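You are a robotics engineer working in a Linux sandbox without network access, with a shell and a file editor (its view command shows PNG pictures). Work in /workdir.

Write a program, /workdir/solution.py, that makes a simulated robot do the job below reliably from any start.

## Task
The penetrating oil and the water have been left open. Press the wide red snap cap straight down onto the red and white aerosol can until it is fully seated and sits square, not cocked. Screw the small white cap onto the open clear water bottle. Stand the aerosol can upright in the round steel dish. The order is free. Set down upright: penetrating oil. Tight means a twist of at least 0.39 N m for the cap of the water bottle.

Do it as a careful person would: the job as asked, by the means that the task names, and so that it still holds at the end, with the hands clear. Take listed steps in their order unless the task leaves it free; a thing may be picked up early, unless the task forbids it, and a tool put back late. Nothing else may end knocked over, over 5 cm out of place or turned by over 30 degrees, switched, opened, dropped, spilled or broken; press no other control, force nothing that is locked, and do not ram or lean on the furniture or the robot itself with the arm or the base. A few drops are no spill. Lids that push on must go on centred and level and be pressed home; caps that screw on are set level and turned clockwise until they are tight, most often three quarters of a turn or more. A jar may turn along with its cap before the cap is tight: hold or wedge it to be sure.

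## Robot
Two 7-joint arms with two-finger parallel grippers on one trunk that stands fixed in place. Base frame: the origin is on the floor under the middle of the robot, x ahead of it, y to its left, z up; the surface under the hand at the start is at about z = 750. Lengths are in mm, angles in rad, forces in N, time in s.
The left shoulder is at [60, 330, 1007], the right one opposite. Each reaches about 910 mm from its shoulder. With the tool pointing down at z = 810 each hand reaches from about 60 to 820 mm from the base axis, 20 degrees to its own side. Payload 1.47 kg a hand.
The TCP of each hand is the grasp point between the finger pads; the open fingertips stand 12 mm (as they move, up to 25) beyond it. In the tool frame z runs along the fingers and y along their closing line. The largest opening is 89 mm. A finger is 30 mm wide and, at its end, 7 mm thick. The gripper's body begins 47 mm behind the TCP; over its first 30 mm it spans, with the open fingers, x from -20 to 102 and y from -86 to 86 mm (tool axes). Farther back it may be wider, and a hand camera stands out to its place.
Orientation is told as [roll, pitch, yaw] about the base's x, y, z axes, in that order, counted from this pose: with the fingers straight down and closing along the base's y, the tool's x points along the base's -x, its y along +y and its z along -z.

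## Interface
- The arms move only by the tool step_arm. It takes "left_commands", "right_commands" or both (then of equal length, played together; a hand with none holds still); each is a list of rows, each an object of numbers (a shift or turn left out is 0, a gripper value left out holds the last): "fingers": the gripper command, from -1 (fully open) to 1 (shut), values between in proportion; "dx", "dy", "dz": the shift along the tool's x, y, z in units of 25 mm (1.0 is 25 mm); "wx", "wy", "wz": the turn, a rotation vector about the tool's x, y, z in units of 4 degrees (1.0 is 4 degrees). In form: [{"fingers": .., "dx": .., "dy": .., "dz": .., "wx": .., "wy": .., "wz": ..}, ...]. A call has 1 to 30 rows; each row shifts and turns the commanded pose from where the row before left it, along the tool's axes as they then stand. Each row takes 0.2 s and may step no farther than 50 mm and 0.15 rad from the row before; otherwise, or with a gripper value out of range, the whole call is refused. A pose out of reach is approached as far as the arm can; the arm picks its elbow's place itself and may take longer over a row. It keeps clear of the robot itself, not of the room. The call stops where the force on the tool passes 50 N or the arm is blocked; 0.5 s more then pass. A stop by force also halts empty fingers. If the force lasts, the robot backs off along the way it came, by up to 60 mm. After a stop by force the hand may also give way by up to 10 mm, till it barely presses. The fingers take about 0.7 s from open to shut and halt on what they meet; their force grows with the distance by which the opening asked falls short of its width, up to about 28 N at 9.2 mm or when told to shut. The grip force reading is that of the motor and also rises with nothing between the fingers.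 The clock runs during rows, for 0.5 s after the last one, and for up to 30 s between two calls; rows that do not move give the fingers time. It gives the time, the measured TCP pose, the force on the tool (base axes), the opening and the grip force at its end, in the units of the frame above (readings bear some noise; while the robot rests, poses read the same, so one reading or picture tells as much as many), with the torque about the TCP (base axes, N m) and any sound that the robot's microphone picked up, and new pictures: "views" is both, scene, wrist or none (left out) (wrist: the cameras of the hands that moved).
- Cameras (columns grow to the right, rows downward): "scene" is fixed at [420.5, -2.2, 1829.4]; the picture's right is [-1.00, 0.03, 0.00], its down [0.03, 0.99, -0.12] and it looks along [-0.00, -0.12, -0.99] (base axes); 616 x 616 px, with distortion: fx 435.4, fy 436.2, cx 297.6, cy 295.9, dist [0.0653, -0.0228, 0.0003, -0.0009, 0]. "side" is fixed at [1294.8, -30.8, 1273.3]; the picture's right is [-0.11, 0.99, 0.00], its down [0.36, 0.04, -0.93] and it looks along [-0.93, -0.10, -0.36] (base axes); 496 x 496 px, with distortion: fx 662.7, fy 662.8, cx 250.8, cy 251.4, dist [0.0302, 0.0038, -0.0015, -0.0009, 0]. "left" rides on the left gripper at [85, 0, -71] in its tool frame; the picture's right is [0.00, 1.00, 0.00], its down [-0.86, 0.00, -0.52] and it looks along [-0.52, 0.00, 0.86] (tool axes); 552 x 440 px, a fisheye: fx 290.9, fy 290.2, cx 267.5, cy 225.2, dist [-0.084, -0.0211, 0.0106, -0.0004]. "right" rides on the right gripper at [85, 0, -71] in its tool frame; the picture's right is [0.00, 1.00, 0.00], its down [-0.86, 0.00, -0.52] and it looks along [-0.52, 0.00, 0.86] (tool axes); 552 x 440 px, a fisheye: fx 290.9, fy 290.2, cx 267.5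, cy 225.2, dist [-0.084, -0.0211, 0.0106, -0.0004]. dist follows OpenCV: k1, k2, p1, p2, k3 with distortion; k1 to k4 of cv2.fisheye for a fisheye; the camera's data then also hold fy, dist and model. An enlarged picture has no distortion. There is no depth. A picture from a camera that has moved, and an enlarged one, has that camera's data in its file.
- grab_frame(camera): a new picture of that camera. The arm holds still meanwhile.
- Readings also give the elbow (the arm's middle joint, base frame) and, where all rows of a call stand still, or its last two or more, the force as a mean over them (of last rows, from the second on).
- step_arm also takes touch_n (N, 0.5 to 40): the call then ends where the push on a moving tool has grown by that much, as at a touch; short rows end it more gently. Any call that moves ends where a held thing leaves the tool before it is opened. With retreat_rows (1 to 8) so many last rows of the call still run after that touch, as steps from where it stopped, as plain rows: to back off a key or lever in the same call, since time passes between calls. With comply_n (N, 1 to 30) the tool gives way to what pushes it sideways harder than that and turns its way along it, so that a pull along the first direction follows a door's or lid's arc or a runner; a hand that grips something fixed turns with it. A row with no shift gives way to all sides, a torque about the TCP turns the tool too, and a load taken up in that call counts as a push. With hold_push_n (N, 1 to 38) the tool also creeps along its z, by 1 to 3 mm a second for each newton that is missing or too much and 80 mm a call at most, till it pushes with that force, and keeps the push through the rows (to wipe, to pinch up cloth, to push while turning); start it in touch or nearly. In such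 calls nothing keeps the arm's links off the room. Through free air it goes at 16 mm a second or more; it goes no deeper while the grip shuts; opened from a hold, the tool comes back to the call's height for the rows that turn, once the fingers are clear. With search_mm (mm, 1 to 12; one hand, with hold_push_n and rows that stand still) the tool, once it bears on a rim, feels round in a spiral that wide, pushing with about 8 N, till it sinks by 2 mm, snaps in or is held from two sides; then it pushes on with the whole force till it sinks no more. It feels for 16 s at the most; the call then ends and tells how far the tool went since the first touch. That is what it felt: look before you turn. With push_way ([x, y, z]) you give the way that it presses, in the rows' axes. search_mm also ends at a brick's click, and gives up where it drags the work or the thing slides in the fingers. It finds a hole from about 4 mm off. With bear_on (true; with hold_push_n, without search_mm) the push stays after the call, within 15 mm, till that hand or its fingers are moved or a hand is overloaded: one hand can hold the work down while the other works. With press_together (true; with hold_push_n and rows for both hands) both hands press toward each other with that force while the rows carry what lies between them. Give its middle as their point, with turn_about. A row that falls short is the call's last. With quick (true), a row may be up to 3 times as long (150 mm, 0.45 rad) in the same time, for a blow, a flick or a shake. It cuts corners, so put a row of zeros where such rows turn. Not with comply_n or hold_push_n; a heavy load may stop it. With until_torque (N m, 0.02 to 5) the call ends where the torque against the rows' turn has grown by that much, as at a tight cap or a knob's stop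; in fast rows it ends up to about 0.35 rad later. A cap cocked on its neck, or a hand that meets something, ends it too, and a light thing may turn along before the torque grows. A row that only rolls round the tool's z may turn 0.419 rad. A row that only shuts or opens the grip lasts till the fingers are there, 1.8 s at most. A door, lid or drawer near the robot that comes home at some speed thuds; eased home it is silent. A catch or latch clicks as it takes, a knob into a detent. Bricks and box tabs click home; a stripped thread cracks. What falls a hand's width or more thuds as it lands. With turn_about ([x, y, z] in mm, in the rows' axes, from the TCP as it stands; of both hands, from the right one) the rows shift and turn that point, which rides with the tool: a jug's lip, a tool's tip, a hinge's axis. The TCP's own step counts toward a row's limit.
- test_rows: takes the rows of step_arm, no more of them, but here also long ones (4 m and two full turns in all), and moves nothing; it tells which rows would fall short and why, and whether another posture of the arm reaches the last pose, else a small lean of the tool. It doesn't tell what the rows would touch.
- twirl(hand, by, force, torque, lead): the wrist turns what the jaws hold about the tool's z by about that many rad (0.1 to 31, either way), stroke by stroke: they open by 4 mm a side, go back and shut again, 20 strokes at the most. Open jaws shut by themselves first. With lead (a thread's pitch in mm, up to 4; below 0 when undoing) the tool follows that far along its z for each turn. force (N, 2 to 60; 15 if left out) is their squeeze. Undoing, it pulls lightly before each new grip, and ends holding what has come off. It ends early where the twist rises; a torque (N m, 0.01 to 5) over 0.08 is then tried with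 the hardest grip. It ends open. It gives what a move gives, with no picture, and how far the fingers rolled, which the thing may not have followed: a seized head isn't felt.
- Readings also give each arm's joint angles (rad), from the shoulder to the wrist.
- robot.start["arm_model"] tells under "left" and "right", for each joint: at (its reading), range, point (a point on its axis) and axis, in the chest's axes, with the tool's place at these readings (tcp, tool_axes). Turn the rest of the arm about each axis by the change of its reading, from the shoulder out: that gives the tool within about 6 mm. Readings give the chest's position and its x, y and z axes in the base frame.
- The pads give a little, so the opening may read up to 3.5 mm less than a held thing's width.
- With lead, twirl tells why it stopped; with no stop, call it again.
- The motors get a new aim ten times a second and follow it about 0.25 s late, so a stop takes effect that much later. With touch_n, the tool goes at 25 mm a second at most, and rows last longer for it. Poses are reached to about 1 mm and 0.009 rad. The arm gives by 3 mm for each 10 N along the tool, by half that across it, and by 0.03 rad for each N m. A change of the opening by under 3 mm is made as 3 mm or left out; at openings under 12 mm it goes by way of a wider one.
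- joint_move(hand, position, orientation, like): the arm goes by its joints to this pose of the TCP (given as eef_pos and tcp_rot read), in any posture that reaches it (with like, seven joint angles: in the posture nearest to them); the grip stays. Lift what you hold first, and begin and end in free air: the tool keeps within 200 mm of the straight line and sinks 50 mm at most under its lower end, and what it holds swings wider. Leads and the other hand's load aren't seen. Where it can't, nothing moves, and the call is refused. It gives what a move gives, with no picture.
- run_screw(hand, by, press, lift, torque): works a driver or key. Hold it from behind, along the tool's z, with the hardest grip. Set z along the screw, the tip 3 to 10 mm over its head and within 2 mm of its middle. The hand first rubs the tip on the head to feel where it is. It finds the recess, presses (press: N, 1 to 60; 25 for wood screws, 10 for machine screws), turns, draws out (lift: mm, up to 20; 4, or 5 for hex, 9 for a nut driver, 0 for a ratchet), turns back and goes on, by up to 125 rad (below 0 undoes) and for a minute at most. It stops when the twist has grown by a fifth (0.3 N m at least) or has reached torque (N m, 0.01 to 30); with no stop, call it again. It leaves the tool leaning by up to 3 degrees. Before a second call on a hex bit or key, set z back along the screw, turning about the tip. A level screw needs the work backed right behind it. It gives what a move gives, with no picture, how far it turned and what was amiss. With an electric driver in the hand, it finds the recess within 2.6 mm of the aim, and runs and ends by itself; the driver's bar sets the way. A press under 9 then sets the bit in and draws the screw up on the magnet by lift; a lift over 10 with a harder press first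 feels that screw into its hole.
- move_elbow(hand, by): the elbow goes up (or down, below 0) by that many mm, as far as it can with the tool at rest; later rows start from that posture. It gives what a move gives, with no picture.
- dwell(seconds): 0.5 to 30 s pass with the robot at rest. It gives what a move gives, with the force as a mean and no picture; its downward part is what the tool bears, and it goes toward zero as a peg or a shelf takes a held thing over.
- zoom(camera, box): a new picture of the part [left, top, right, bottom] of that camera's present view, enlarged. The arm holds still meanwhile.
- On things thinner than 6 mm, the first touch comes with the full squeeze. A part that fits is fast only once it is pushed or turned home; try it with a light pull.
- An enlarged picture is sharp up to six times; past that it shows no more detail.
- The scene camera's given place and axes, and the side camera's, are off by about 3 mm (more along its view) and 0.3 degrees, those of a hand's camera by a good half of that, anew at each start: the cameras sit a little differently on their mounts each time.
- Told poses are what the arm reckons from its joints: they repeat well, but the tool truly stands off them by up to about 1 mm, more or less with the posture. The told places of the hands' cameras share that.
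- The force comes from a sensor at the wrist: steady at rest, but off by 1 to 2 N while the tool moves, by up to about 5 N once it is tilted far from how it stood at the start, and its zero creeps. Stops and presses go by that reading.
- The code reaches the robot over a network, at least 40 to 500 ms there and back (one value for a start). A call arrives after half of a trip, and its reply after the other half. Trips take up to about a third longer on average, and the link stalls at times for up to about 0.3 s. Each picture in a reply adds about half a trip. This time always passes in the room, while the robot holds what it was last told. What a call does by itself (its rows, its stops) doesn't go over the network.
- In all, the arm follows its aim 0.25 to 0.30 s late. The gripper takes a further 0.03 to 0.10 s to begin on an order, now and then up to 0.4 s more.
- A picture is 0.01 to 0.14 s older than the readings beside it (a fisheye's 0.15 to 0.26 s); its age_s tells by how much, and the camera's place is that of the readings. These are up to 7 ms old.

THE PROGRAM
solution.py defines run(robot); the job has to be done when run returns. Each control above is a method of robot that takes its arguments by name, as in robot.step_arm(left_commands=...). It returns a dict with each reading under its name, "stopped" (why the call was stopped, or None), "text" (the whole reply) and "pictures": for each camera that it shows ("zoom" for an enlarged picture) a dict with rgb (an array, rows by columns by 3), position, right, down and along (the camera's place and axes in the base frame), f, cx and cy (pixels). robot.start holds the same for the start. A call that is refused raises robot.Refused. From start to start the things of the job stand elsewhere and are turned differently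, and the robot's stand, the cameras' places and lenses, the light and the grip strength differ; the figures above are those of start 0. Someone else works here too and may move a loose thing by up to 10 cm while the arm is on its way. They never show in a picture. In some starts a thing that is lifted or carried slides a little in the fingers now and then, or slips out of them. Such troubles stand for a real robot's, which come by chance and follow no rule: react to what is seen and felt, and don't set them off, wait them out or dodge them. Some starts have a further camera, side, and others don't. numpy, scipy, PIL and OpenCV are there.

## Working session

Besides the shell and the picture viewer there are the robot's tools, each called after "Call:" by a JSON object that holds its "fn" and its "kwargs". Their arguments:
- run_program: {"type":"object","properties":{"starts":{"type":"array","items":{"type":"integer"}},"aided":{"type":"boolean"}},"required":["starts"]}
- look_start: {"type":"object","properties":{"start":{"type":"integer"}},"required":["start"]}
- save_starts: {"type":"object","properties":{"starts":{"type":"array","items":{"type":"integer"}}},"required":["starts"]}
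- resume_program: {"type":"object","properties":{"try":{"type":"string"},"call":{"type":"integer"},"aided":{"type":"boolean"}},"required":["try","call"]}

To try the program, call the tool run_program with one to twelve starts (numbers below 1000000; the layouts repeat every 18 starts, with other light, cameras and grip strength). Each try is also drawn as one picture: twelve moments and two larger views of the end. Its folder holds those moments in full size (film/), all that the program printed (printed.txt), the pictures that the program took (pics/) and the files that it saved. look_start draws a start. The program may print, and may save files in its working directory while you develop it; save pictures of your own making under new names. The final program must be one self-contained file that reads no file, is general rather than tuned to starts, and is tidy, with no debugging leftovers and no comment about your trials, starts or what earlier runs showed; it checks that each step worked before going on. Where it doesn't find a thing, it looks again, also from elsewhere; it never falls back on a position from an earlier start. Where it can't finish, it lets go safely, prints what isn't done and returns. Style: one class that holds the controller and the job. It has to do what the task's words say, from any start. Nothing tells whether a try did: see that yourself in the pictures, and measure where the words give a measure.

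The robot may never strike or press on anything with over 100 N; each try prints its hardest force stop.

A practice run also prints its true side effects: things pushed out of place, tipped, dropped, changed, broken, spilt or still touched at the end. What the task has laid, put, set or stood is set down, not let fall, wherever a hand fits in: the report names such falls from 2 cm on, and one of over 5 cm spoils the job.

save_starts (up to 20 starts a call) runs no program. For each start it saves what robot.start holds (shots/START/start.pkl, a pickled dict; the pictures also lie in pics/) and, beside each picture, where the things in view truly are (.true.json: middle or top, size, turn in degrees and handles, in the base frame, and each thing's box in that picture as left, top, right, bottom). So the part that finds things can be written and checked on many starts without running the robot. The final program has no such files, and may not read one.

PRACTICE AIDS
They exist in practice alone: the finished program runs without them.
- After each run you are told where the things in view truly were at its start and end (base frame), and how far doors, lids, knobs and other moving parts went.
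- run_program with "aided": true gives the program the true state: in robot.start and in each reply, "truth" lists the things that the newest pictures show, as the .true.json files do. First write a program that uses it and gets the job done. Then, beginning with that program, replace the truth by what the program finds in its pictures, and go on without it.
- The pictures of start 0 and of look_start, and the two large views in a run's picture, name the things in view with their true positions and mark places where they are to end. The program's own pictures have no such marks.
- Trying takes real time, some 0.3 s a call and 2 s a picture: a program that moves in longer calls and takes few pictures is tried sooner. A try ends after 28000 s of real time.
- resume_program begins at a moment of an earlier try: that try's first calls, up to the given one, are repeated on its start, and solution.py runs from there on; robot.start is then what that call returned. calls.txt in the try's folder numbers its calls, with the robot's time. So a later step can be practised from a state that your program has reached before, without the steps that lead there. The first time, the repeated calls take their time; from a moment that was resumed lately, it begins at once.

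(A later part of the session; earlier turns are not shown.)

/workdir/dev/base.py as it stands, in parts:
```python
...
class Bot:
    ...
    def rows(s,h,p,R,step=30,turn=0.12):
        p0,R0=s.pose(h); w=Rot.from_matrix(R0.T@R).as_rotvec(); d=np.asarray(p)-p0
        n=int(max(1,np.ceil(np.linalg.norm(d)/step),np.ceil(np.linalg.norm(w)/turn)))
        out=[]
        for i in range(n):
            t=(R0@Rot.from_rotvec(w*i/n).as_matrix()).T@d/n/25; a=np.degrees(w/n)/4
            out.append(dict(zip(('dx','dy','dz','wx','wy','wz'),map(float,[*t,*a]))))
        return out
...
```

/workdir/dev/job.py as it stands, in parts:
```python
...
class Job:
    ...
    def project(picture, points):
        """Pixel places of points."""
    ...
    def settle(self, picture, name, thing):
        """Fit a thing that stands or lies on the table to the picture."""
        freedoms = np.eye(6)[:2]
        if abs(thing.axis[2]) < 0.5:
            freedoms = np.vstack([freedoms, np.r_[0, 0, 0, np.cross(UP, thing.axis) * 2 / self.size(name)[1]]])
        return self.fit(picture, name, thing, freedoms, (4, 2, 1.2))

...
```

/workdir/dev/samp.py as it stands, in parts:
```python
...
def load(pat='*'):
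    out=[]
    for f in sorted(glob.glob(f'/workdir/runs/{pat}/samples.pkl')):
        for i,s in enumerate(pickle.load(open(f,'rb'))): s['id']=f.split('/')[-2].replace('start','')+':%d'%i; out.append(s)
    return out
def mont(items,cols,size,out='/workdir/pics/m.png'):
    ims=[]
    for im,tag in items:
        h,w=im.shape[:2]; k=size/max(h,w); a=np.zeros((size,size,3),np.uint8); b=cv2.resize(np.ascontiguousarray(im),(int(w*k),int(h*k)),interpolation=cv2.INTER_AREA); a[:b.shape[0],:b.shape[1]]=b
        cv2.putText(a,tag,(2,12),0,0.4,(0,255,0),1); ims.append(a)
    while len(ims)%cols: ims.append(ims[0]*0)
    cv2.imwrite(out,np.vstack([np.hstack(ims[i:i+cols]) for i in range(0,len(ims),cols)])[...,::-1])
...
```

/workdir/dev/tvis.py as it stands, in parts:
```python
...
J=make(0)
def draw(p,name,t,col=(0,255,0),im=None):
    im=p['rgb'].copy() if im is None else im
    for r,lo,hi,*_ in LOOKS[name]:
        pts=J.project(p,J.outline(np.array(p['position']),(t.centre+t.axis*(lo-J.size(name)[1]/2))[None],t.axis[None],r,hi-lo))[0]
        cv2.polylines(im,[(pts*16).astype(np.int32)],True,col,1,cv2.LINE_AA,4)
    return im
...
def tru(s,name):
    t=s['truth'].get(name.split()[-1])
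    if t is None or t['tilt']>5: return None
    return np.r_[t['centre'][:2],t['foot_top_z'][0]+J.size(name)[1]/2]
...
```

```bash
cd /workdir; cat dev/wrap.py; cat dev/samp.py; cat dev/tvis.py; cat dev/tplan.py; cat mont.py; ls runs; ls shots | head -80 | tr '\n' ' '
```

```text
# development wrapper: logging and (optionally) true state in place of vision
import sys,pickle,time,traceback,builtins,numpy as np
from types import SimpleNamespace as NS
import job
from job import Job,TABLE,UP,HANDS
from base import proj
np.set_printoptions(precision=2,suppress=True,linewidth=190)
NAMES={'penetrating oil can':'can','lid':'lid','cap of the water bottle':'cap','bottle of water':'bottle','steel parts dish':'dish'}
class Spy:
    def __init__(s,robot):
        s.robot=robot; s.Refused=robot.Refused; s.T={}; s.f=open('log.txt','w'); s.n=0; s.clock=0; s.last=None
        s.start=robot.start
        if 'arm_model' not in s.start:
            st=pickle.load(open('/workdir/shots/0/start.pkl','rb')); s.start=dict(s.start,arm_model=st['arm_model'],pictures=st['pictures'])
        s.take(s.start)
    def log(s,*a): print(*a,file=s.f,flush=True)
    def take(s,r):
        for t in r.get('truth',[]):
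            n=NAMES.get(t['name'])
            if n:
                o=s.T.get(n)
                if o and (np.linalg.norm(np.subtract(o['centre'],t['centre']))>0.5 or o['tilt']!=t['tilt']): s.log('        ~',n,[int(v) for v in t['centre']],t['tilt'],int(t['yaw']))
                s.T[n]=t
    def __getattr__(s,name):
        fn=getattr(s.robot,name)
        def call(**k):
            s.n+=1; r=fn(**k); 
            who=[f.name for f in traceback.extract_stack()[:-1] if f.filename.endswith('job.py')][2:]
            if 'clock' in r:
                h=k.get('hand') or ('left' if 'left_commands' in k else 'right'); s.clock=r['clock']
                s.log(f"{s.n} [{r['clock']:.1f}]",'/'.join(who[-3:]),h[0],r[h+'_eef_pos'],'F',r[h+'_ft_force'],'Mz',r[h+'_moment'][2],'w',r[h+'_width'],r[h+'_finger_force'],(r['stopped'] or '')[:110],r.get('heard') or '')
            s.take(r); return r
        return call
class Dev(Job):
    def __init__(s,spy):
        s.spy=spy; s.samples=[]; Job.__init__(s,spy)
    def keep(s,kind,name,pic,**k):
        s.samples.append(dict(kind=kind,name=name,pic=pic,truth=dict(s.spy.T),**k)); pickle.dump(s.samples,open('samples.pkl','wb'))
    def travel(s,hand,posture,pose=None):
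        Job.travel(s,hand,posture,pose); d=np.abs(s.joints(hand)-posture).max()
        if d>0.1: s.spy.log('   posture off',posture,s.joints(hand))
    def choose(s,*a,**k):
        p=Job.choose(s,*a,**k)
        s.spy.log('   plan',traceback.extract_stack()[-2].name,a[0],p and (round(float(p.cost),1),np.degrees(p.path[min(2,len(p.path)-1),3:]).round().tolist(),p.path[-2,:2].round().tolist())); return p
class Stub(Dev):
    def true(s,name):
        t=s.spy.T[name.split()[-1]]; c=np.array(t['centre']); c[2]=t['foot_top_z'][0]+s.size(name)[1]/2
        if t['tilt']>10: raise SystemExit(name+' fell')
        return NS(centre=c,axis=UP)
    def zoomat(s,c,X,rad):
        p=dict(s.pictures[c])
        if c in HANDS:
            x,R=s.tool(c); p.update(position=x+R@[85,0,-71],right=R[:,1],down=R@[-.8557,0,-.5175],along=R@[-.5175,0,.8557])
        uv=proj(p,X); h=rad*p['f']/np.linalg.norm(X-p['position']); H,W=p['rgb'].shape[:2]; h=min(h,min(H,W)/2-1); uv=np.clip(uv,h,[W-1-h,H-1-h])
        return s.robot.zoom(camera=c,box=[float(uv[0]-h),float(uv[1]-h),float(uv[0]+h),float(uv[1]+h)])['pictures']['zoom']
    def survey(s):
        pic=s.robot.grab_frame(camera='scene')['pictures']['scene']; s.keep('scene',None,pic); T=s.spy.T
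        near=lambda a,b:np.hypot(*np.subtract(T[a]['centre'],T[b]['centre'])[:2])<10
        names=['dish']+(['capped can'] if near('lid','can') else ['lid','can'])+(['capped bottle'] if near('cap','bottle') else ['cap','bottle'])
        old=set(s.things); s.things={n:s.true(n) for n in names}
        s.map_clutter(pic)
        if True:
            for n in set(names)-old: s.keep('scenezoom',n,s.zoomat('scene',s.things[n].centre,100))
    def inspect(s,hand,name):
        s.keep('hand',name,s.robot.grab_frame(camera=hand)['pictures'][hand],tool=s.tool(hand))
        if name=='bottle': s.keep('handzoom',name,s.zoomat(hand,s.foot(name)+165*UP,50),tool=s.tool(hand))
        return s.true(name)
    def inspect_held(s,hand,name,centre,axis):
        x,R=s.tool(hand); s.keep('held',name,s.robot.grab_frame(camera=hand)['pictures'][hand],tool=(x,R),guess=(centre,axis))
        if name=='cap': s.keep('heldzoom',name,s.zoomat(hand,x+R@centre,34),tool=(x,R),guess=(centre,axis))
        c=(s.true(name).centre-x)@R; s.spy.log('   held',c,'planned',centre); return c,axis
def go(robot,cls):
    spy=Spy(robot); job.print=lambda *a:(spy.log('!!',*a),print(f'[{spy.clock:.0f}]',*a))
    try: cls(spy).run()
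    except SystemExit as e: print(e)
    except Exception: spy.log(traceback.format_exc()); print(traceback.format_exc()[-600:])
import pickle,glob,cv2,numpy as np
def load(pat='*'):
    out=[]
    for f in sorted(glob.glob(f'/workdir/runs/{pat}/samples.pkl')):
        for i,s in enumerate(pickle.load(open(f,'rb'))): s['id']=f.split('/')[-2].replace('start','')+':%d'%i; out.append(s)
    return out
def mont(items,cols,size,out='/workdir/pics/m.png'):
    ims=[]
    for im,tag in items:
        h,w=im.shape[:2]; k=size/max(h,w); a=np.zeros((size,size,3),np.uint8); b=cv2.resize(np.ascontiguousarray(im),(int(w*k),int(h*k)),interpolation=cv2.INTER_AREA); a[:b.shape[0],:b.shape[1]]=b
        cv2.putText(a,tag,(2,12),0,0.4,(0,255,0),1); ims.append(a)
    while len(ims)%cols: ims.append(ims[0]*0)
    cv2.imwrite(out,np.vstack([np.hstack(ims[i:i+cols]) for i in range(0,len(ims),cols)])[...,::-1])
if __name__=='__main__':
    S=[s for s in load('017_start150') if s['kind']!='scene']
    mont([(s['pic']['rgb'],s['kind']+' '+s['name']) for s in S],7,225)
import sys,time,glob
from tplan import *
from samp import load,mont
import cv2
J=make(0)
def draw(p,name,t,col=(0,255,0),im=None):
    im=p['rgb'].copy() if im is None else im
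    for r,lo,hi,*_ in LOOKS[name]:
        pts=J.project(p,J.outline(np.array(p['position']),(t.centre+t.axis*(lo-J.size(name)[1]/2))[None],t.axis[None],r,hi-lo))[0]
        cv2.polylines(im,[(pts*16).astype(np.int32)],True,col,1,cv2.LINE_AA,4)
    return im
def grid(name,lo,hi,step,z=0):
    return np.stack(np.mgrid[lo[0]:hi[0]:step,lo[1]:hi[1]:step,0:1],-1).reshape(-1,3)+[0,0,TABLE+z+J.size(name)[1]/2]
def tru(s,name):
    t=s['truth'].get(name.split()[-1])
    if t is None or t['tilt']>5: return None
    return np.r_[t['centre'][:2],t['foot_top_z'][0]+J.size(name)[1]/2]
if __name__=='__main__':
    S=load(); res={}
    for s in S:
        if s['kind'] not in('hand','handzoom','scenezoom'): continue
        n=s['name']; c=tru(s,n)
        if c is None: continue
        g=grid(n,c-61,c+61,4.); g[:,2]=c[2]
        f=sorted(J.scan(s['pic'],n,g,[UP],4),key=lambda t:-t.score); e=f[0].centre-c
        other=[t.score for t in f if np.linalg.norm(t.centre-f[0].centre)>15]
        res.setdefault((s['kind'],n),[]).append((np.hypot(*e[:2]),f[0].score,max(other+[0]),s['id']))
    for k,v in sorted(res.items()):
        a=np.array([x[:3] for x in v]); print(k,len(v),'err med %.1f max %.1f'%(np.median(a[:,0]),a[:,0].max()),'score min %.2f med %.2f'%(a[:,1].min(),np.median(a[:,1])),'false max %.2f'%a[:,2].max(),[(x[3],round(float(x[0]),1),round(float(x[1]),2)) for x in v if x[0]>(12 if 'scene' in k[0] else 4)][:6])
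import sys,pickle,json,time,numpy as np
from types import SimpleNamespace as NS
from job import *
np.set_printoptions(precision=2,suppress=True,linewidth=170)
NAMES={'penetrating oil can':'can','lid':'lid','cap of the water bottle':'cap','bottle of water':'bottle','steel parts dish':'dish'}
CAPS={1:(610,80),4:(660,-20),7:(660,30),9:(560,30),11:(660,30),16:(660,-20),17:(560,30)}
def truth(i):
    T={}
    for j in (i%18,108+i%18,126+i%18):
      for c in ('scene','side','left','right'):
        try: t=json.load(open(f'/workdir/shots/{j}/pics/000_{c}.true.json'))
        except FileNotFoundError: continue
        for x in (t if isinstance(t,list) else t['things']):
            if x['name'] in NAMES: T[NAMES[x['name']]]=np.array(x['centre'])
    if 'cap' not in T: T['cap']=np.r_[CAPS[i%18],758.]
    if 'lid' not in T: T['lid']=T['cap']+(60,-120,15)
    return T
def make(i):
    s=pickle.load(open(f'/workdir/shots/{i}/start.pkl','rb')); J=Job(NS(start=s))
    J.things={n:NS(centre=np.r_[c[:2],TABLE+J.size(n)[1]/2],axis=UP) for n,c in truth(i).items()}
    for h,y in (('left',520),('right',-520)):
        az=np.arctan2(y-J.arms[h].shoulder[1],240)
        q,ok=J.inverse(h,np.array([[300,y,1130,az,0.]]),np.array([[0,0,0,1.5,0,1.5,0.]]),40); s[h+'_joint angles']=q[0]
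    return J
def show(tag,p):
    if not p: print('  ',tag,None); return
    g=p.path[2]; e=p.path[-2]
    print('  ',tag,p.hand,'cost %.1f'%p.cost,'head %d tilt %d'%tuple(np.degrees(g[3:])),'->',e[:2].round(),'%d'%np.degrees(e[3]),'lift %d'%(p.path[min(4,len(p.path)-1),2]-g[2]),p.postures[0])
if __name__=='__main__':
  for i in map(int,sys.argv[1:]):
    J=make(i); t=time.time(); print(i,{n:t.centre[:2].astype(int).tolist() for n,t in J.things.items()})
    for a,b in (HANDS,HANDS[::-1]):
        p=J.plan_hold(a,b)
        if p: print('   turner',a,'%.1f'%p.cost,'watch %.1f'%p.watch.cost,'carry %.1f'%p.carry.cost); show('hold',p.hold)
    print('   t %.1f'%(time.time()-t)); t=time.time()
    show('lid',J.plan_onto('lid','can',85,False)); 
    D=J.things['dish'].centre
    show('shift',J.plan_shift('can',lambda s:J.reach_cost(s)+np.hypot(*(s-D)[:,:2].T)/40)); print('   t %.1f'%(time.time()-t))
#!/usr/bin/env python3
"""mont.py out cols size files... : montage"""
import sys
from PIL import Image, ImageDraw
import os
out,cols,size=sys.argv[1],int(sys.argv[2]),int(sys.argv[3]); fs=sys.argv[4:]
rows=(len(fs)+cols-1)//cols
W=Image.new('RGB',(cols*size,rows*size))
for j,f in enumerate(fs):
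    im=Image.open(f).convert('RGB'); s=size/max(im.size); im=im.resize((int(im.size[0]*s),int(im.size[1]*s)),Image.LANCZOS)
    ImageDraw.Draw(im).text((3,3),os.path.basename(f)[:-4],fill=(0,255,0))
    W.paste(im,((j%cols)*size,(j//cols)*size))
W.save(out)
002_start5
003_start5
004_start5
005_start23
005_start5
006_start5
007_start5
008_start5
009_start5
010_start5
011_start23
011_start41
011_start5
011_start59
011_start77
011_start95
012_start22
013_start22
016_start23
017_start144
017_start145
017_start146
017_start148
017_start150
017_start152
017_start155
017_start157
017_start159
017_start161
018_start152
0 1 10 108 109 11 110 111 112 113 114 115 116 117 118 119 12 120 121 122 123 124 125 126 127 128 129 13 130 131 132 133 134 135 136 137 138 139 14 140 141 142 143 15 16 17 2 3 4 5 6 7 8 9 
```

```bash
cd /workdir; python3 mont.py pics/m.png 4 450 $(for i in 0 1 2 3 4 5 6 7 8 9 10 11; do echo shots/$i/pics/000_scene.png; done); cat shots/0/pics/000_scene.true.json | head -c 2500
```

```text
{"time_s": 0.0, "things": [{"name": "penetrating oil can", "centre": [791.0, -176.0, 831.0], "size": [66.0, 66.0, 162.0], "yaw": 106.0, "tilt": 0, "foot_top_z": [750.0, 911.0], "box": [112, 259, 160, 295]}, {"name": "bottle of water", "centre": [397.0, 17.0, 844.0], "size": [62.0, 62.0, 188.0], "yaw": 19.0, "tilt": 0, "foot_top_z": [750.0, 938.0], "box": [295, 341, 319, 369]}, {"name": "nipple dish", "top": [392.0, -219.0, 764.0], "size": [94.0, 94.0], "yaw": -41.0}, {"name": "steel parts dish", "centre": [392.0, -219.0, 771.0], "size": [150.0, 146.0, 42.0], "yaw": -41.0, "tilt": 0, "foot_top_z": [750.0, 792.0], "box": [276, 225, 338, 286]}, {"name": "lid", "centre": [620.0, -140.0, 773.0], "size": [66.0, 66.0, 46.0], "yaw": -90.0, "tilt": 0, "foot_top_z": [750.0, 795.0], "box":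 [200, 278, 229, 307]}, {"name": "spanner", "centre": [635.0, -300.0, 754.0], "size": [174.0, 30.0, 9.0], "yaw": -78.0, "tilt": 1, "foot_top_z": [748.0, 759.0], "handles": [[634.0, -301.0, 754.0]], "box": [196, 197, 220, 264]}, {"name": "cap of the water bottle", "centre": [560.0, -20.0, 758.0], "size": [32.0, 32.0, 16.0], "yaw": -90.0, "tilt": 0, "foot_top_z": [750.0, 766.0], "box": [234, 334, 248, 348]}]}
```

View /workdir/pics/m.png

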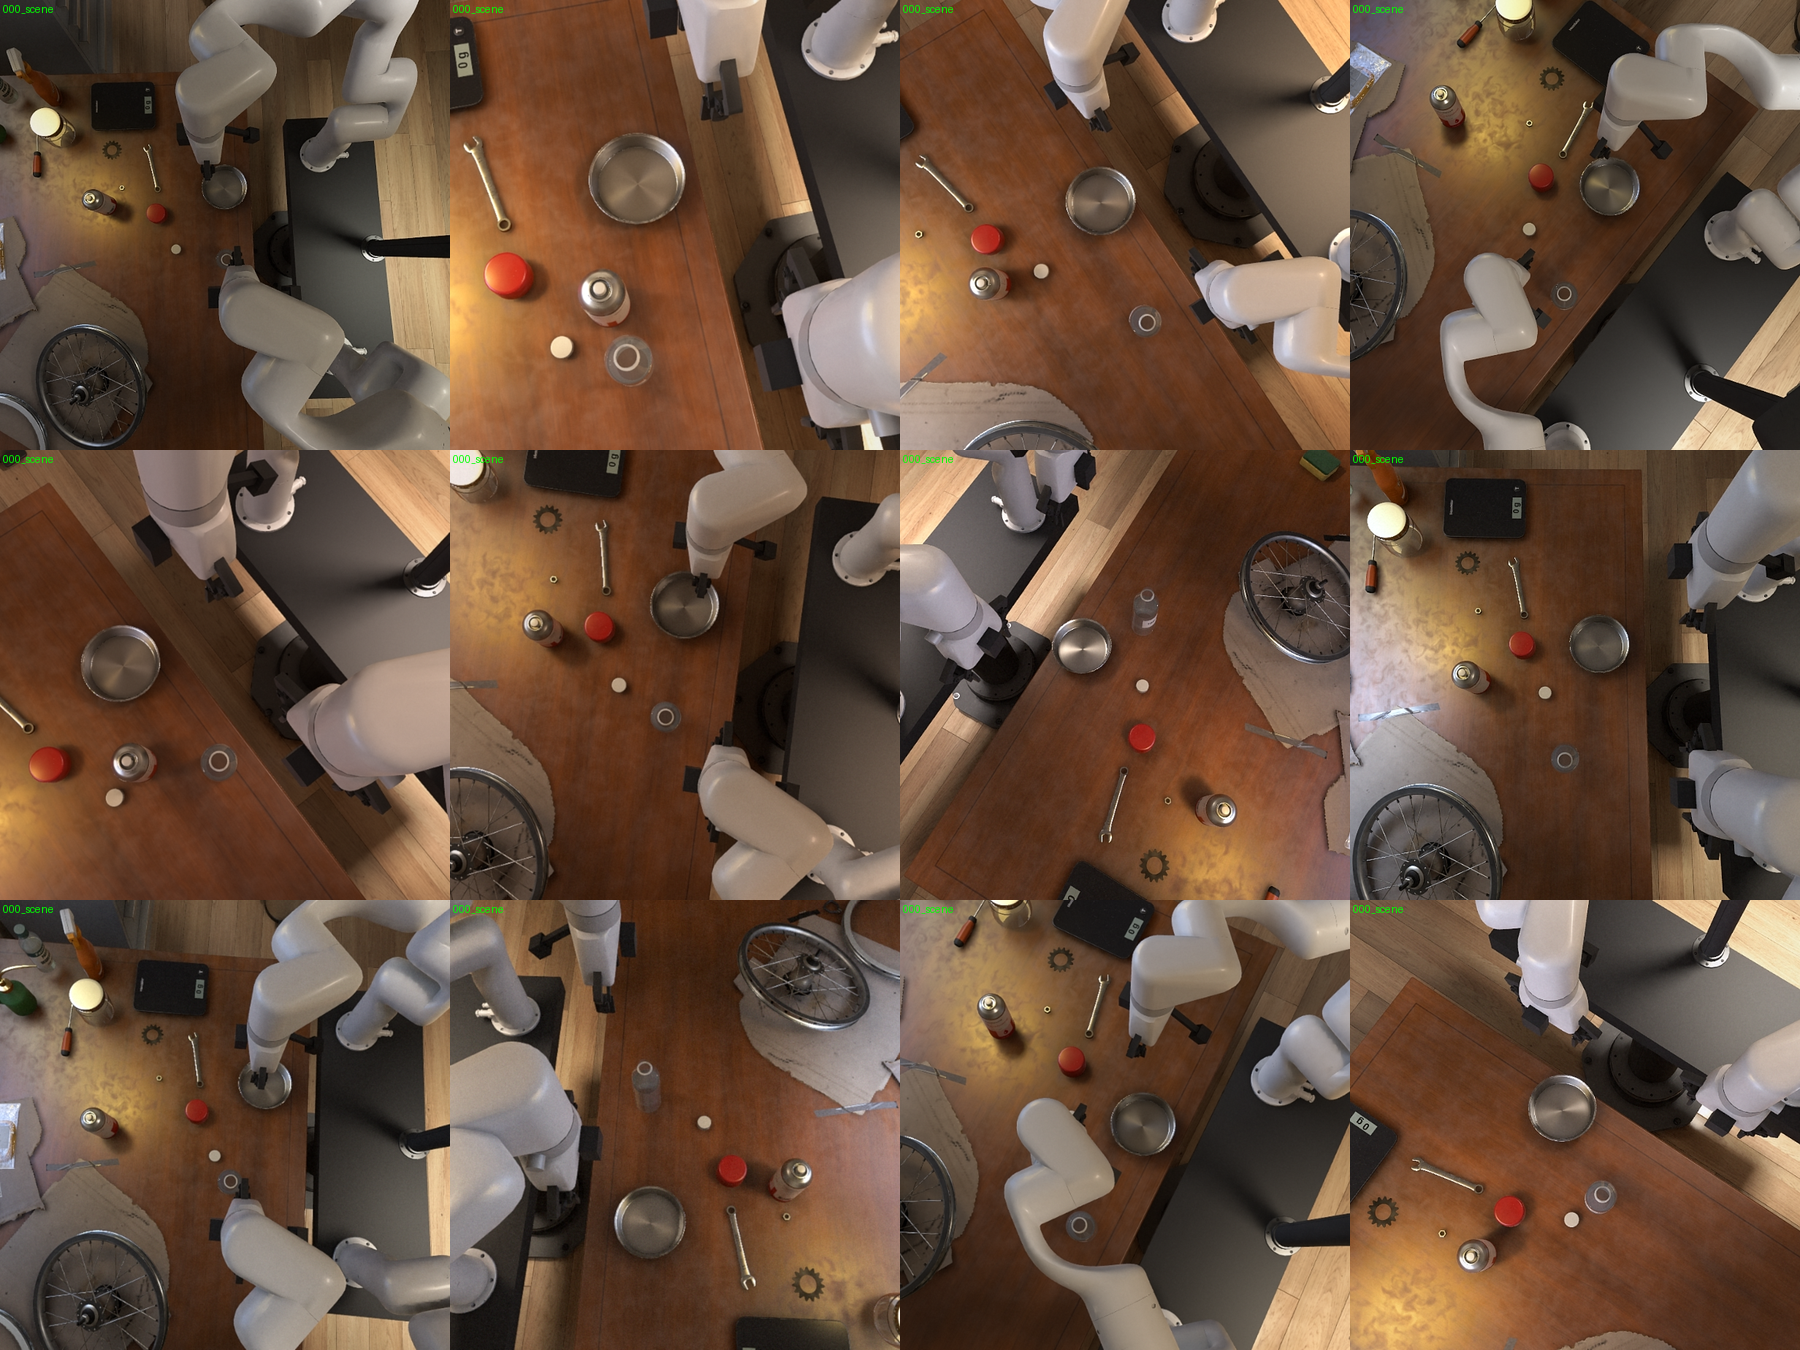

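```bash
cd /workdir/dev; cat > terr.py <<'E'
from tvis import *
S=load(); rows=[]
for s in S:
    if s['kind'] not in('hand','handzoom'): continue
    n=s['name']; c=tru(s,n)
    if c is None: continue
    f=J.settle(s['pic'],n,NS(centre=c,axis=UP)); x,R=s['tool']; p=s['pic']
    e=f.centre-c; d=np.linalg.norm(c-p['position'])
    rows.append((s,f,c))
    print(s['id'],s['kind'],n,'err',e[:2],'tool err',(e@R)[:2],'d %.0f'%d,'tilt %.0f'%np.degrees(np.arctan2(R[2,0],-R[2,2])),'sc %.2f'%f.score,'age',p.get('age_s'))
E
python3 terr.py | sort -k3,3 -s | cut -c1-140 | awk 'NR%1==0' | head -130
```

```text
016_23:6 hand bottle err [0.5 0. ] tool err [0.27 0.42] d 257 tilt 0 sc 0.68 age 0.195
016_23:7 handzoom bottle err [ 0.5 -0.2] tool err [0.1  0.53] d 257 tilt 0 sc 0.77 age 0.211
016_23:8 hand bottle err [ 0.5 -0.3] tool err [0.01 0.58] d 257 tilt 0 sc 0.64 age 0.208
016_23:9 handzoom bottle err [ 0.8 -0.8] tool err [-0.25  1.1 ] d 257 tilt 0 sc 0.71 age 0.201
016_23:10 hand bottle err [ 2.  -0.5] tool err [-0.64 -1.96] d 257 tilt 0 sc 0.60 age 0.216
016_23:11 handzoom bottle err [1.7 0. ] tool err [-0.9  -1.44] d 257 tilt 0 sc 0.69 age 0.195
017_144:6 hand bottle err [ 1.  -0.5] tool err [0.32 1.07] d 256 tilt -0 sc 0.71 age 0.182
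017_144:7 handzoom bottle err [ 1.1 -0.9] tool err [0.1  1.42] d 256 tilt -0 sc 0.73 age 0.176
017_144:8 hand bottle err [ 1.5 -0.5] tool err [0.66 1.44] d 256 tilt -0 sc 0.63 age 0.194
017_144:9 handzoom bottle err [ 1.5 -1. ] tool err [0.3  1.78] d 256 tilt -0 sc 0.66 age 0.173
017_144:10 hand bottle err [ 0.5 -0.5] tool err [ 0.03 -0.71] d 257 tilt -0 sc 0.65 age 0.196
017_144:11 handzoom bottle err [0.5 0.2] tool err [-0.49 -0.23] d 257 tilt -0 sc 0.67 age 0.179
017_146:6 hand bottle err [2.7 0.3] tool err [1.05 2.51] d 256 tilt -0 sc 0.73 age 0.198
017_146:7 handzoom bottle err [3.  0.1] tool err [0.94 2.85] d 256 tilt -0 sc 0.77 age 0.192
017_146:8 hand bottle err [ 3.3 -0.3] tool err [0.64 3.25] d 256 tilt -0 sc 0.68 age 0.195
017_146:9 handzoom bottle err [ 3.5 -0.8] tool err [0.22 3.58] d 256 tilt -0 sc 0.72 age 0.199
017_146:10 hand bottle err [-2.8 -2.3] tool err [3.   2.03] d 258 tilt 0 sc 0.68 age 0.19
017_146:11 handzoom bottle err [-3.  -1.5] tool err [2.29 2.45] d 258 tilt 0 sc 0.73 age 0.191
017_150:6 hand bottle err [-1.   0.2] tool err [-0.11 -1.01] d 257 tilt -0 sc 0.75 age 0.225
017_150:7 handzoom bottle err [-0.5  0.1] tool err [-0.05 -0.51] d 257 tilt -0 sc 0.78 age 0.196
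017_150:8 hand bottle err [-1.   0.5] tool err [ 0.18 -1.1 ] d 257 tilt -0 sc 0.68 age 0.202
017_150:9 handzoom bottle err [-1.  0.] tool err [-0.3  -0.95] d 257 tilt -0 sc 0.70 age 0.216
017_150:10 hand bottle err [1. 0.] tool err [-0.3  -0.96] d 257 tilt -0 sc 0.69 age 0.205
017_150:11 handzoom bottle err [0.5 0.8] tool err [-0.91 -0.24] d 257 tilt -0 sc 0.73 age 0.209
017_152:9 hand bottle err [-3.  -0.7] tool err [ 1.98 -2.36] d 256 tilt -0 sc 0.71 age 0.199
017_152:10 handzoom bottle err [-2.5 -0.5] tool err [ 1.7 -1.9] d 256 tilt -0 sc 0.72 age 0.171
017_152:11 hand bottle err [-3.5 -0.2] tool err [ 2.68 -2.26] d 257 tilt -0 sc 0.67 age 0.17
017_152:12 handzoom bottle err [-2.7 -0.2] tool err [ 2.04 -1.78] d 257 tilt -0 sc 0.71 age 0.175
017_152:13 hand bottle err [0.5 3.5] tool err [-1.7 -3.1] d 256 tilt 0 sc 0.62 age 0.178
017_152:14 handzoom bottle err [0.  3.5] tool err [-2.1 -2.8] d 256 tilt 0 sc 0.66 age 0.193
017_157:6 hand bottle err [-1.5 -0.7] tool err [-0.78 -1.46] d 257 tilt 0 sc 0.74 age 0.226
017_157:7 handzoom bottle err [-1.2 -1.2] tool err [-1.26 -1.13] d 257 tilt 0 sc 0.74 age 0.251
017_157:8 hand bottle err [-1.  -0.2] tool err [-0.25 -0.99] d 257 tilt 0 sc 0.69 age 0.238
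017_157:9 handzoom bottle err [-0.5 -0.5] tool err [-0.53 -0.47] d 257 tilt 0 sc 0.67 age 0.249
017_157:10 hand bottle err [0. 1.] tool err [-1.    0.05] d 257 tilt 0 sc 0.72 age 0.236
017_157:11 handzoom bottle err [-0.2  1.2] tool err [-1.19  0.26] d 257 tilt 0 sc 0.72 age 0.251
017_159:6 hand bottle err [-1.5  2. ] tool err [2.24 1.11] d 256 tilt -0 sc 0.76 age 0.194
017_159:7 handzoom bottle err [-1.1  2. ] tool err [1.88 1.29] d 256 tilt -0 sc 0.73 age 0.19
017_159:8 hand bottle err [-1.5  1.5] tool err [2.01 0.67] d 257 tilt -0 sc 0.74 age 0.166
017_159:9 handzoom bottle err [-1.   1.5] tool err [1.57 0.89] d 257 tilt -0 sc 0.72 age 0.186
017_159:10 hand bottle err [ 5.  -2.5] tool err [5.59 0.01] d 257 tilt 0 sc 0.62 age 0.192
017_159:11 handzoom bottle err [ 4.2 -2.8] tool err [5.01 0.63] d 257 tilt 0 sc 0.58 age 0.178
016_23:19 hand can err [-4.   0.8] tool err [-3.22 -1.1 ] d 245 tilt 35 sc 0.58 age 0.217
017_144:19 hand can err [6.  2.3] tool err [ 3.12 -5.16] d 245 tilt 35 sc 0.52 age 0.229
017_146:19 hand can err [ 1.4 -2.5] tool err [-1.28  2.04] d 258 tilt 50 sc 0.55 age 0.184
017_150:19 hand can err [ 2.  -0.4] tool err [1.29 0.31] d 258 tilt 50 sc 0.51 age 0.248
017_152:22 hand can err [-3.8  5.3] tool err [-1.91 -6.1 ] d 245 tilt 35 sc 0.61 age 0.198
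017_155:8 hand can err [-1.5 -0.3] tool err [-1.24  0.22] d 245 tilt 35 sc 0.58 age 0.18
017_157:19 hand can err [-0.9 -0.2] tool err [-0.78 -0.4 ] d 229 tilt 20 sc 0.57 age 0.216
017_161:8 hand can err [1.6 0.2] tool err [ 1.17 -0.74] d 246 tilt 35 sc 0.52 age 0.222
016_23:12 hand cap err [0.2 0.7] tool err [-0.16 -0.71] d 264 tilt -0 sc 0.96 age 0.215
016_23:13 hand cap err [0.8 0.4] tool err [ 0.35 -0.82] d 160 tilt -0 sc 0.96 age 0.197
017_144:12 hand cap err [ 2.  -1.8] tool err [1.32 2.35] d 267 tilt -0 sc 0.97 age 0.168
017_144:13 hand cap err [-0.2 -1.2] tool err [-0.66  1.03] d 159 tilt -0 sc 0.95 age 0.177
017_146:12 hand cap err [ 2.5 -3.2] tool err [1.41 3.81] d 294 tilt -0 sc 0.93 age 0.199
017_146:13 hand cap err [ 2.3 -2.2] tool err [0.69 3.11] d 158 tilt 0 sc 0.95 age 0.173
017_150:12 hand cap err [0.  0.3] tool err [-0.04 -0.3 ] d 275 tilt 0 sc 0.96 age 0.196
017_150:13 hand cap err [-0.4  0.7] tool err [-0.51 -0.63] d 159 tilt -0 sc 0.95 age 0.226
017_152:6 hand cap err [-4.5 -0.3] tool err [-0.27 -4.5 ] d 302 tilt 40 sc 0.97 age 0.179
017_152:7 hand cap err [-5.3  0. ] tool err [-0.04 -5.3 ] d 173 tilt 40 sc 0.99 age 0.171
017_152:15 hand cap err [2.7 1. ] tool err [-0.47 -2.84] d 262 tilt 0 sc 0.98 age 0.185
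017_152:16 hand cap err [0.7 3.7] tool err [-2.83 -2.48] d 157 tilt 0 sc 0.98 age 0.178
017_157:12 hand cap err [-2.7 -1.4] tool err [-3.02  0.37] d 317 tilt -0 sc 0.92 age 0.232
017_157:13 hand cap err [-2.2  0.1] tool err [-1.75 -1.34] d 160 tilt -0 sc 0.97 age 0.238
017_159:12 hand cap err [3.3 2.8] tool err [3.66 2.31] d 302 tilt 0 sc 0.86 age 0.17
017_159:13 hand cap err [2.9 2.6] tool err [3.44 1.83] d 157 tilt -0 sc 0.97 age 0.167
016_23:21 hand capped can err [-1.3 -1.6] tool err [-1.15  1.5 ] d 248 tilt 35 sc 0.65 age 0.22
016_23:23 hand capped can err [ 2.5 -1.6] tool err [-0.14  2.94] d 252 tilt 65 sc 0.61 age 0.202
016_23:24 hand capped can err [ 2.2 -2.2] tool err [-0.42  2.93] d 252 tilt 65 sc 0.61 age 0.195
016_23:26 hand capped can err [1.9 4.1] tool err [0.03 4.52] d 229 tilt -0 sc 0.47 age 0.193
016_23:27 hand capped can err [2.1 1.2] tool err [-1.39  1.98] d 230 tilt -0 sc 0.47 age 0.219
017_144:21 hand capped can err [ 4.3 -2.8] tool err [4.19 0.07] d 244 tilt 35 sc 0.60 age 0.241
017_144:23 hand capped can err [ 1.1 -1.6] tool err [0.82 0.18] d 252 tilt 65 sc 0.53 age 0.24
017_144:24 hand capped can err [ 0.5 -1.6] tool err [0.66 0.64] d 252 tilt 65 sc 0.53 age 0.229
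017_144:26 hand capped can err [0.4 0.7] tool err [-0.73 -0.33] d 230 tilt -0 sc 0.61 age 0.223
017_144:27 hand capped can err [1.2 2. ] tool err [-2.1  -1.01] d 230 tilt -0 sc 0.60 age 0.227
017_146:21 hand capped can err [ 2.5 -0.8] tool err [-0.06  2.62] d 254 tilt 50 sc 0.71 age 0.208
017_146:23 hand capped can err [ 1.2 -3.5] tool err [-0.78  3.2 ] d 252 tilt 65 sc 0.65 age 0.189
017_146:24 hand capped can err [ 1.2 -3.2] tool err [-0.68  3.01] d 252 tilt 65 sc 0.65 age 0.206
017_146:26 hand capped can err [ 1.1 -0.4] tool err [-1.02  0.57] d 229 tilt 0 sc 0.64 age 0.197
017_146:27 hand capped can err [ 0.8 -0.1] tool err [-0.6   0.54] d 229 tilt 0 sc 0.64 age 0.184
017_150:21 hand capped can err [0.4 1. ] tool err [ 0.23 -1.02] d 253 tilt 50 sc 0.65 age 0.237
017_150:23 hand capped can err [-0.4  1.5] tool err [-0.47 -1.07] d 253 tilt 65 sc 0.49 age 0.255
017_150:24 hand capped can err [-0.4  1.5] tool err [-0.47 -1.07] d 253 tilt 65 sc 0.49 age 0.259
017_150:26 hand capped can err [-0.4 -0.4] tool err [-0.28 -0.49] d 230 tilt 0 sc 0.64 age 0.252
017_150:27 hand capped can err [-0.7 -0.4] tool err [-0.2  -0.78] d 231 tilt 0 sc 0.63 age 0.256
017_152:24 hand capped can err [-3.2  6.8] tool err [-1.07 -7.4 ] d 250 tilt 35 sc 0.76 age 0.18
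017_152:26 hand capped can err [-5.   8.9] tool err [-2.1  -8.97] d 252 tilt 65 sc 0.64 age 0.176
017_152:27 hand capped can err [-5.3  9.5] tool err [-2.22 -9.58] d 252 tilt 65 sc 0.65 age 0.168
017_152:29 hand capped can err [-1.6  0.4] tool err [1.13 1.2 ] d 229 tilt -0 sc 0.63 age 0.203
017_152:30 hand capped can err [-1.9 -1.2] tool err [2.25 0.02] d 229 tilt -0 sc 0.63 age 0.195
017_155:10 hand capped can err [-1.9 -1.5] tool err [-1.61  1.41] d 247 tilt 35 sc 0.65 age 0.182
017_155:12 hand capped can err [-1.2  1.9] tool err [-0.48 -1.94] d 252 tilt 65 sc 0.58 age 0.176
017_155:13 hand capped can err [-1.2  1.9] tool err [-0.48 -1.94] d 252 tilt 65 sc 0.58 age 0.176
017_155:15 hand capped can err [ 2.5 -0.3] tool err [-2.5   0.26] d 229 tilt 0 sc 0.54 age 0.183
017_155:16 hand capped can err [ 2.5 -0.3] tool err [-2.5   0.26] d 229 tilt 0 sc 0.54 age 0.173
017_157:21 hand capped can err [0.8 3.4] tool err [ 2.55 -2.19] d 240 tilt 20 sc 0.63 age 0.228
017_157:23 hand capped can err [1.1 1.4] tool err [ 0.2  -1.72] d 253 tilt 65 sc 0.60 age 0.206
017_157:24 hand capped can err [1.1 1.6] tool err [ 0.16 -1.9 ] d 252 tilt 65 sc 0.60 age 0.221
017_157:26 hand capped can err [-1.2 -0.4] tool err [0.99 0.78] d 230 tilt -0 sc 0.71 age 0.23
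017_157:27 hand capped can err [-1.2 -0.1] tool err [0.74 0.95] d 230 tilt -0 sc 0.71 age 0.241
017_161:10 hand capped can err [0.2 0.8] tool err [-0.07 -0.82] d 248 tilt 35 sc 0.81 age 0.236
017_161:12 hand capped can err [-0.5  1.2] tool err [-0.43 -0.8 ] d 253 tilt 65 sc 0.58 age 0.224
017_161:13 hand capped can err [-0.5  2.4] tool err [-0.68 -1.84] d 253 tilt 65 sc 0.58 age 0.241
017_161:15 hand capped can err [-1.8 -0.5] tool err [ 1.68 -0.81] d 231 tilt 0 sc 0.56 age 0.222
017_161:16 hand capped can err [-1.8 -0.5] tool err [ 1.68 -0.81] d 231 tilt 0 sc 0.56 age 0.223
016_23:28 hand dish err [1.7 1.4] tool err [-0.96  1.98] d 247 tilt -0 sc 0.52 age 0.22
017_144:28 hand dish err [ 1.5 -0.5] tool err [-0.24 -1.56] d 247 tilt -0 sc 0.50 age 0.241
017_146:28 hand dish err [1.6 0.2] tool err [-1.09  1.18] d 249 tilt 0 sc 0.53 age 0.201
017_150:28 hand dish err [-1.  0.] tool err [ 0.37 -0.93] d 248 tilt -0 sc 0.54 age 0.243
017_152:31 hand dish err [-2.  0.] tool err [1.75 0.97] d 247 tilt -0 sc 0.42 age 0.19
017_155:17 hand dish err [2.4 0.6] tool err [-2.15  1.22] d 248 tilt 0 sc 0.48 age 0.191
017_157:28 hand dish err [-0.9  0.1] tool err [0.48 0.77] d 249 tilt -0 sc 0.45 age 0.23
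017_161:17 hand dish err [-2.2 -0.9] tool err [ 2.03 -1.23] d 248 tilt -0 sc 0.43 age 0.216
016_23:17 hand lid err [-0.2  1.3] tool err [-0.29 -1.27] d 287 tilt 35 sc 0.74 age 0.2
016_23:18 hand lid err [-2.5 -2.4] tool err [-1.36  3.04] d 187 tilt 35 sc 0.69 age 0.213
017_144:17 hand lid err [4.8 0.7] tool err [ 3.28 -2.73] d 293 tilt 35 sc 0.72 age 0.225
017_144:18 hand lid err [ 2.7 -0.9] tool err [ 2.32 -0.07] d 185 tilt 35 sc 0.68 age 0.242
017_146:17 hand lid err [ 1.2 -0.7] tool err [0.09 1.38] d 289 tilt 50 sc 0.82 age 0.195
017_146:18 hand lid err [ 1.  -1.3] tool err [-0.3   1.57] d 189 tilt 50 sc 0.76 age 0.201
017_150:17 hand lid err [ 1.  -0.8] tool err [0.7  0.67] d 297 tilt 50 sc 0.71 age 0.236
017_150:18 hand lid err [-0.6 -2.3] tool err [-0.09  2.37] d 188 tilt 50 sc 0.72 age 0.259
017_152:20 hand lid err [-1.5  4.2] tool err [-0.97 -4.3 ] d 307 tilt 35 sc 0.77 age 0.174
017_152:21 hand lid err [-2.5  4.4] tool err [-2.43 -4.12] d 187 tilt 35 sc 0.80 age 0.168
017_155:6 hand lid err [-0.2 -0.5] tool err [-0.12  0.52] d 288 tilt 35 sc 0.78 age 0.192
017_155:7 hand lid err [-0.5  1. ] tool err [-0.6  -0.84] d 187 tilt 35 sc 0.72 age 0.192
017_157:17 hand lid err [ 1.5 -0.3] tool err [1.42 0.19] d 279 tilt 20 sc 0.75 age 0.23
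017_157:18 hand lid err [ 2.4 -2.6] tool err [2.42 2.42] d 182 tilt 20 sc 0.69 age 0.209
017_159:17 hand lid err [ 4. -1.] tool err [ 3.37 -0.39] d 315 tilt 35 sc 0.77 age 0.174
017_159:18 hand lid err [ 2.5 -2.5] tool err [ 2.89 -0.13] d 187 tilt 35 sc 0.86 age 0.17
```

```bash
cd /workdir/dev; cat > t1.py <<'E'
from tvis import *
S={s['id']:s for s in load()}
it=[]
for k in ['017_152:7','017_152:21','017_152:22','017_152:24','017_152:26','017_152:29','017_144:19','017_159:10']:
    s=S[k]; n=s['name']; c=tru(s,n); f=J.settle(s['pic'],n,NS(centre=c,axis=UP))
    im=draw(s['pic'],n,NS(centre=c,axis=UP)); im=draw(s['pic'],n,f,(0,0,255),im)
    u=J.project(s['pic'],c); x0=int(np.clip(u[0]-130,0,552-260)); y0=int(np.clip(u[1]-130,0,440-260))
    it.append((im[y0:y0+260,x0:x0+260],k+n)); print(k,s['tool'][0],{a:b for a,b in s['pic'].items() if a in('f','fy','cx','cy')}, (s['pic']['position']-s['tool'][0])@s['tool'][1])
mont(it,4,480)
E
python3 t1.py; grep -n "follow\|inspect" ../runs/017_start152/log.txt | head -5; grep "fetch" ../runs/017_start152/log.txt | cut -c1-100 | head -40
```

```text
017_152:7 [459.9  81.1 821.3] {'f': 290.9, 'cx': 267.5, 'cy': 225.2, 'fy': 290.2} [ 84.96  -0.84 -70.66]
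017_152:21 [519.8 -40.9 851. ] {'f': 290.9, 'cx': 267.5, 'cy': 225.2, 'fy': 290.2} [ 84.71   0.11 -71.44]
017_152:22 [692.  -1. 962.] {'f': 290.9, 'cx': 267.5, 'cy': 225.2, 'fy': 290.2} [ 83.96   0.72 -71.16]
017_152:24 [774.2  24.8 978.8] {'f': 290.9, 'cx': 267.5, 'cy': 225.2, 'fy': 290.2} [ 84.76  -0.66 -71.29]
017_152:26 [766.4  21.6 980.8] {'f': 290.9, 'cx': 267.5, 'cy': 225.2, 'fy': 290.2} [ 85.02   0.14 -71.15]
017_152:29 [475.1 -54.5 979.9] {'f': 290.9, 'cx': 267.5, 'cy': 225.2, 'fy': 290.2} [ 84.78   0.05 -71.02]
017_144:19 [ 718.5 -129.   961.2] {'f': 290.9, 'cx': 267.5, 'cy': 225.2, 'fy': 290.2} [ 85.27  -0.93 -71.52]
017_159:10 [ 268.    81.2 1015.4] {'f': 290.9, 'cx': 267.5, 'cy': 225.2, 'fy': 290.2} [ 85.78  -0.13 -70.43]
15 [18.6] fetch/fingers/step r [309.8, -520.0, 1137.1] F [0.3, 0.2, 0.0] Mz 0.0 w 56.1 0.0  
16 [19.7] fetch/travel/jump r [309.8, -520.1, 1137.0] F [0.1, 0.3, -0.1] Mz 0.0 w 56.1 0.2  
17 [21.6] fetch/travel/jump r [515.1, -227.1, 1041.7] F [-0.1, -0.7, 0.0] Mz 0.02 w 56.1 0.0  
18 [24.3] fetch/travel/jump r [460.2, 79.6, 949.8] F [0.4, -1.5, 0.0] Mz 0.04 w 56.1 0.2  
23 [33.9] fetch/move/step r [459.9, 81.0, 821.3] F [-0.1, -1.7, 0.6] Mz 0.0 w 56.1 0.0  
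26 [39.2] fetch/move/step r [418.8, 11.1, 800.7] F [0.2, -1.2, 0.0] Mz -0.01 w 31.2 28.4  
51 [85.5] fetch/fingers/step r [416.1, 151.0, 1014.9] F [0.3, 0.3, 0.0] Mz 0.01 w 56.1 0.1  
52 [87.1] fetch/travel/jump r [568.3, -12.3, 1045.5] F [0.1, 0.0, 0.2] Mz -0.01 w 56.1 0.1  
53 [89.2] fetch/travel/jump r [420.0, 80.5, 950.8] F [0.2, 0.5, 0.0] Mz 0.0 w 56.1 0.1  
58 [99.5] fetch/move/step r [421.0, 11.3, 820.6] F [0.0, 0.4, 0.1] Mz 0.0 w 56.1 0.0  
61 [105.9] fetch/move/step r [414.8, 151.4, 987.5] F [0.2, 0.2, -0.1] Mz 0.01 w 31.7 27.4  
101 [184.8] fetch/fingers/step r [310.0, -519.7, 1137.3] F [0.0, 0.2, 0.1] Mz 0.0 w 88.4 0.0  
102 [186.6] fetch/travel/jump r [557.6, -395.5, 1075.3] F [-0.3, 1.4, 0.1] Mz -0.02 w 88.4 0.0  
103 [188.2] fetch/travel/jump r [605.8, -19.7, 950.0] F [-0.2, -0.6, 0.5] Mz 0.07 w 88.4 0.1  
108 [197.1] fetch/move/step r [519.9, -40.9, 851.2] F [-0.1, -0.3, 0.8] Mz 0.03 w 88.4 0.1  
111 [205.2] fetch/move/step r [692.0, -1.0, 962.0] F [-0.6, -0.2, 0.3] Mz 0.02 w 59.2 25.2  
141 [250.8] fetch/fingers/step r [310.4, -519.7, 1137.3] F [0.0, 0.5, -0.2] Mz 0.0 w 88.9 0.1  
142 [251.9] fetch/travel/jump r [310.4, -519.7, 1137.3] F [0.1, 0.2, -0.3] Mz 0.0 w 88.9 0.1  
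143 [253.9] fetch/travel/jump r [642.4, -438.6, 1123.6] F [-1.0, 1.8, 0.7] Mz 0.02 w 88.9 0.1  
144 [256.7] fetch/travel/jump r [765.8, 18.1, 981.2] F [-0.9, -0.5, 1.3] Mz 0.07 w 88.9 0.1  
148 [260.3] fetch/move/step r [766.4, 21.5, 980.8] F [-0.9, -0.4, 1.5] Mz 0.07 w 88.9 0.1  
151 [270.8] fetch/move/step r [468.3, -52.0, 859.8] F [-0.9, -0.1, -1.8] Mz 0.05 w 65.6 27.8  
160 [285.3] fetch/fingers/step l [309.7, 520.3, 1136.5] F [-0.5, -1.1, 0.4] Mz 0.0 w 88.9 0.1  
161 [286.5] fetch/travel/jump l [309.7, 520.3, 1136.5] F [-0.5, -1.0, 0.3] Mz 0.0 w 88.9 0.1  
162 [289.3] fetch/travel/jump l [507.0, 297.1, 1088.7] F [0.1, -1.0, 0.2] Mz 0.01 w 88.9 0.1  
163 [291.3] fetch/travel/jump l [474.5, -55.6, 981.3] F [0.0, -1.5, 0.3] Mz 0.0 w 88.9 0.0  
167 [295.0] fetch/move/step l [475.2, -54.5, 980.1] F [0.0, -1.2, -0.2] Mz 0.0 w 88.9 0.2  
170 [302.5] fetch/move/step l [421.7, -84.9, 946.9] F [0.2, -1.3, -2.9] Mz 0.0 w 66.0 27.6  
```

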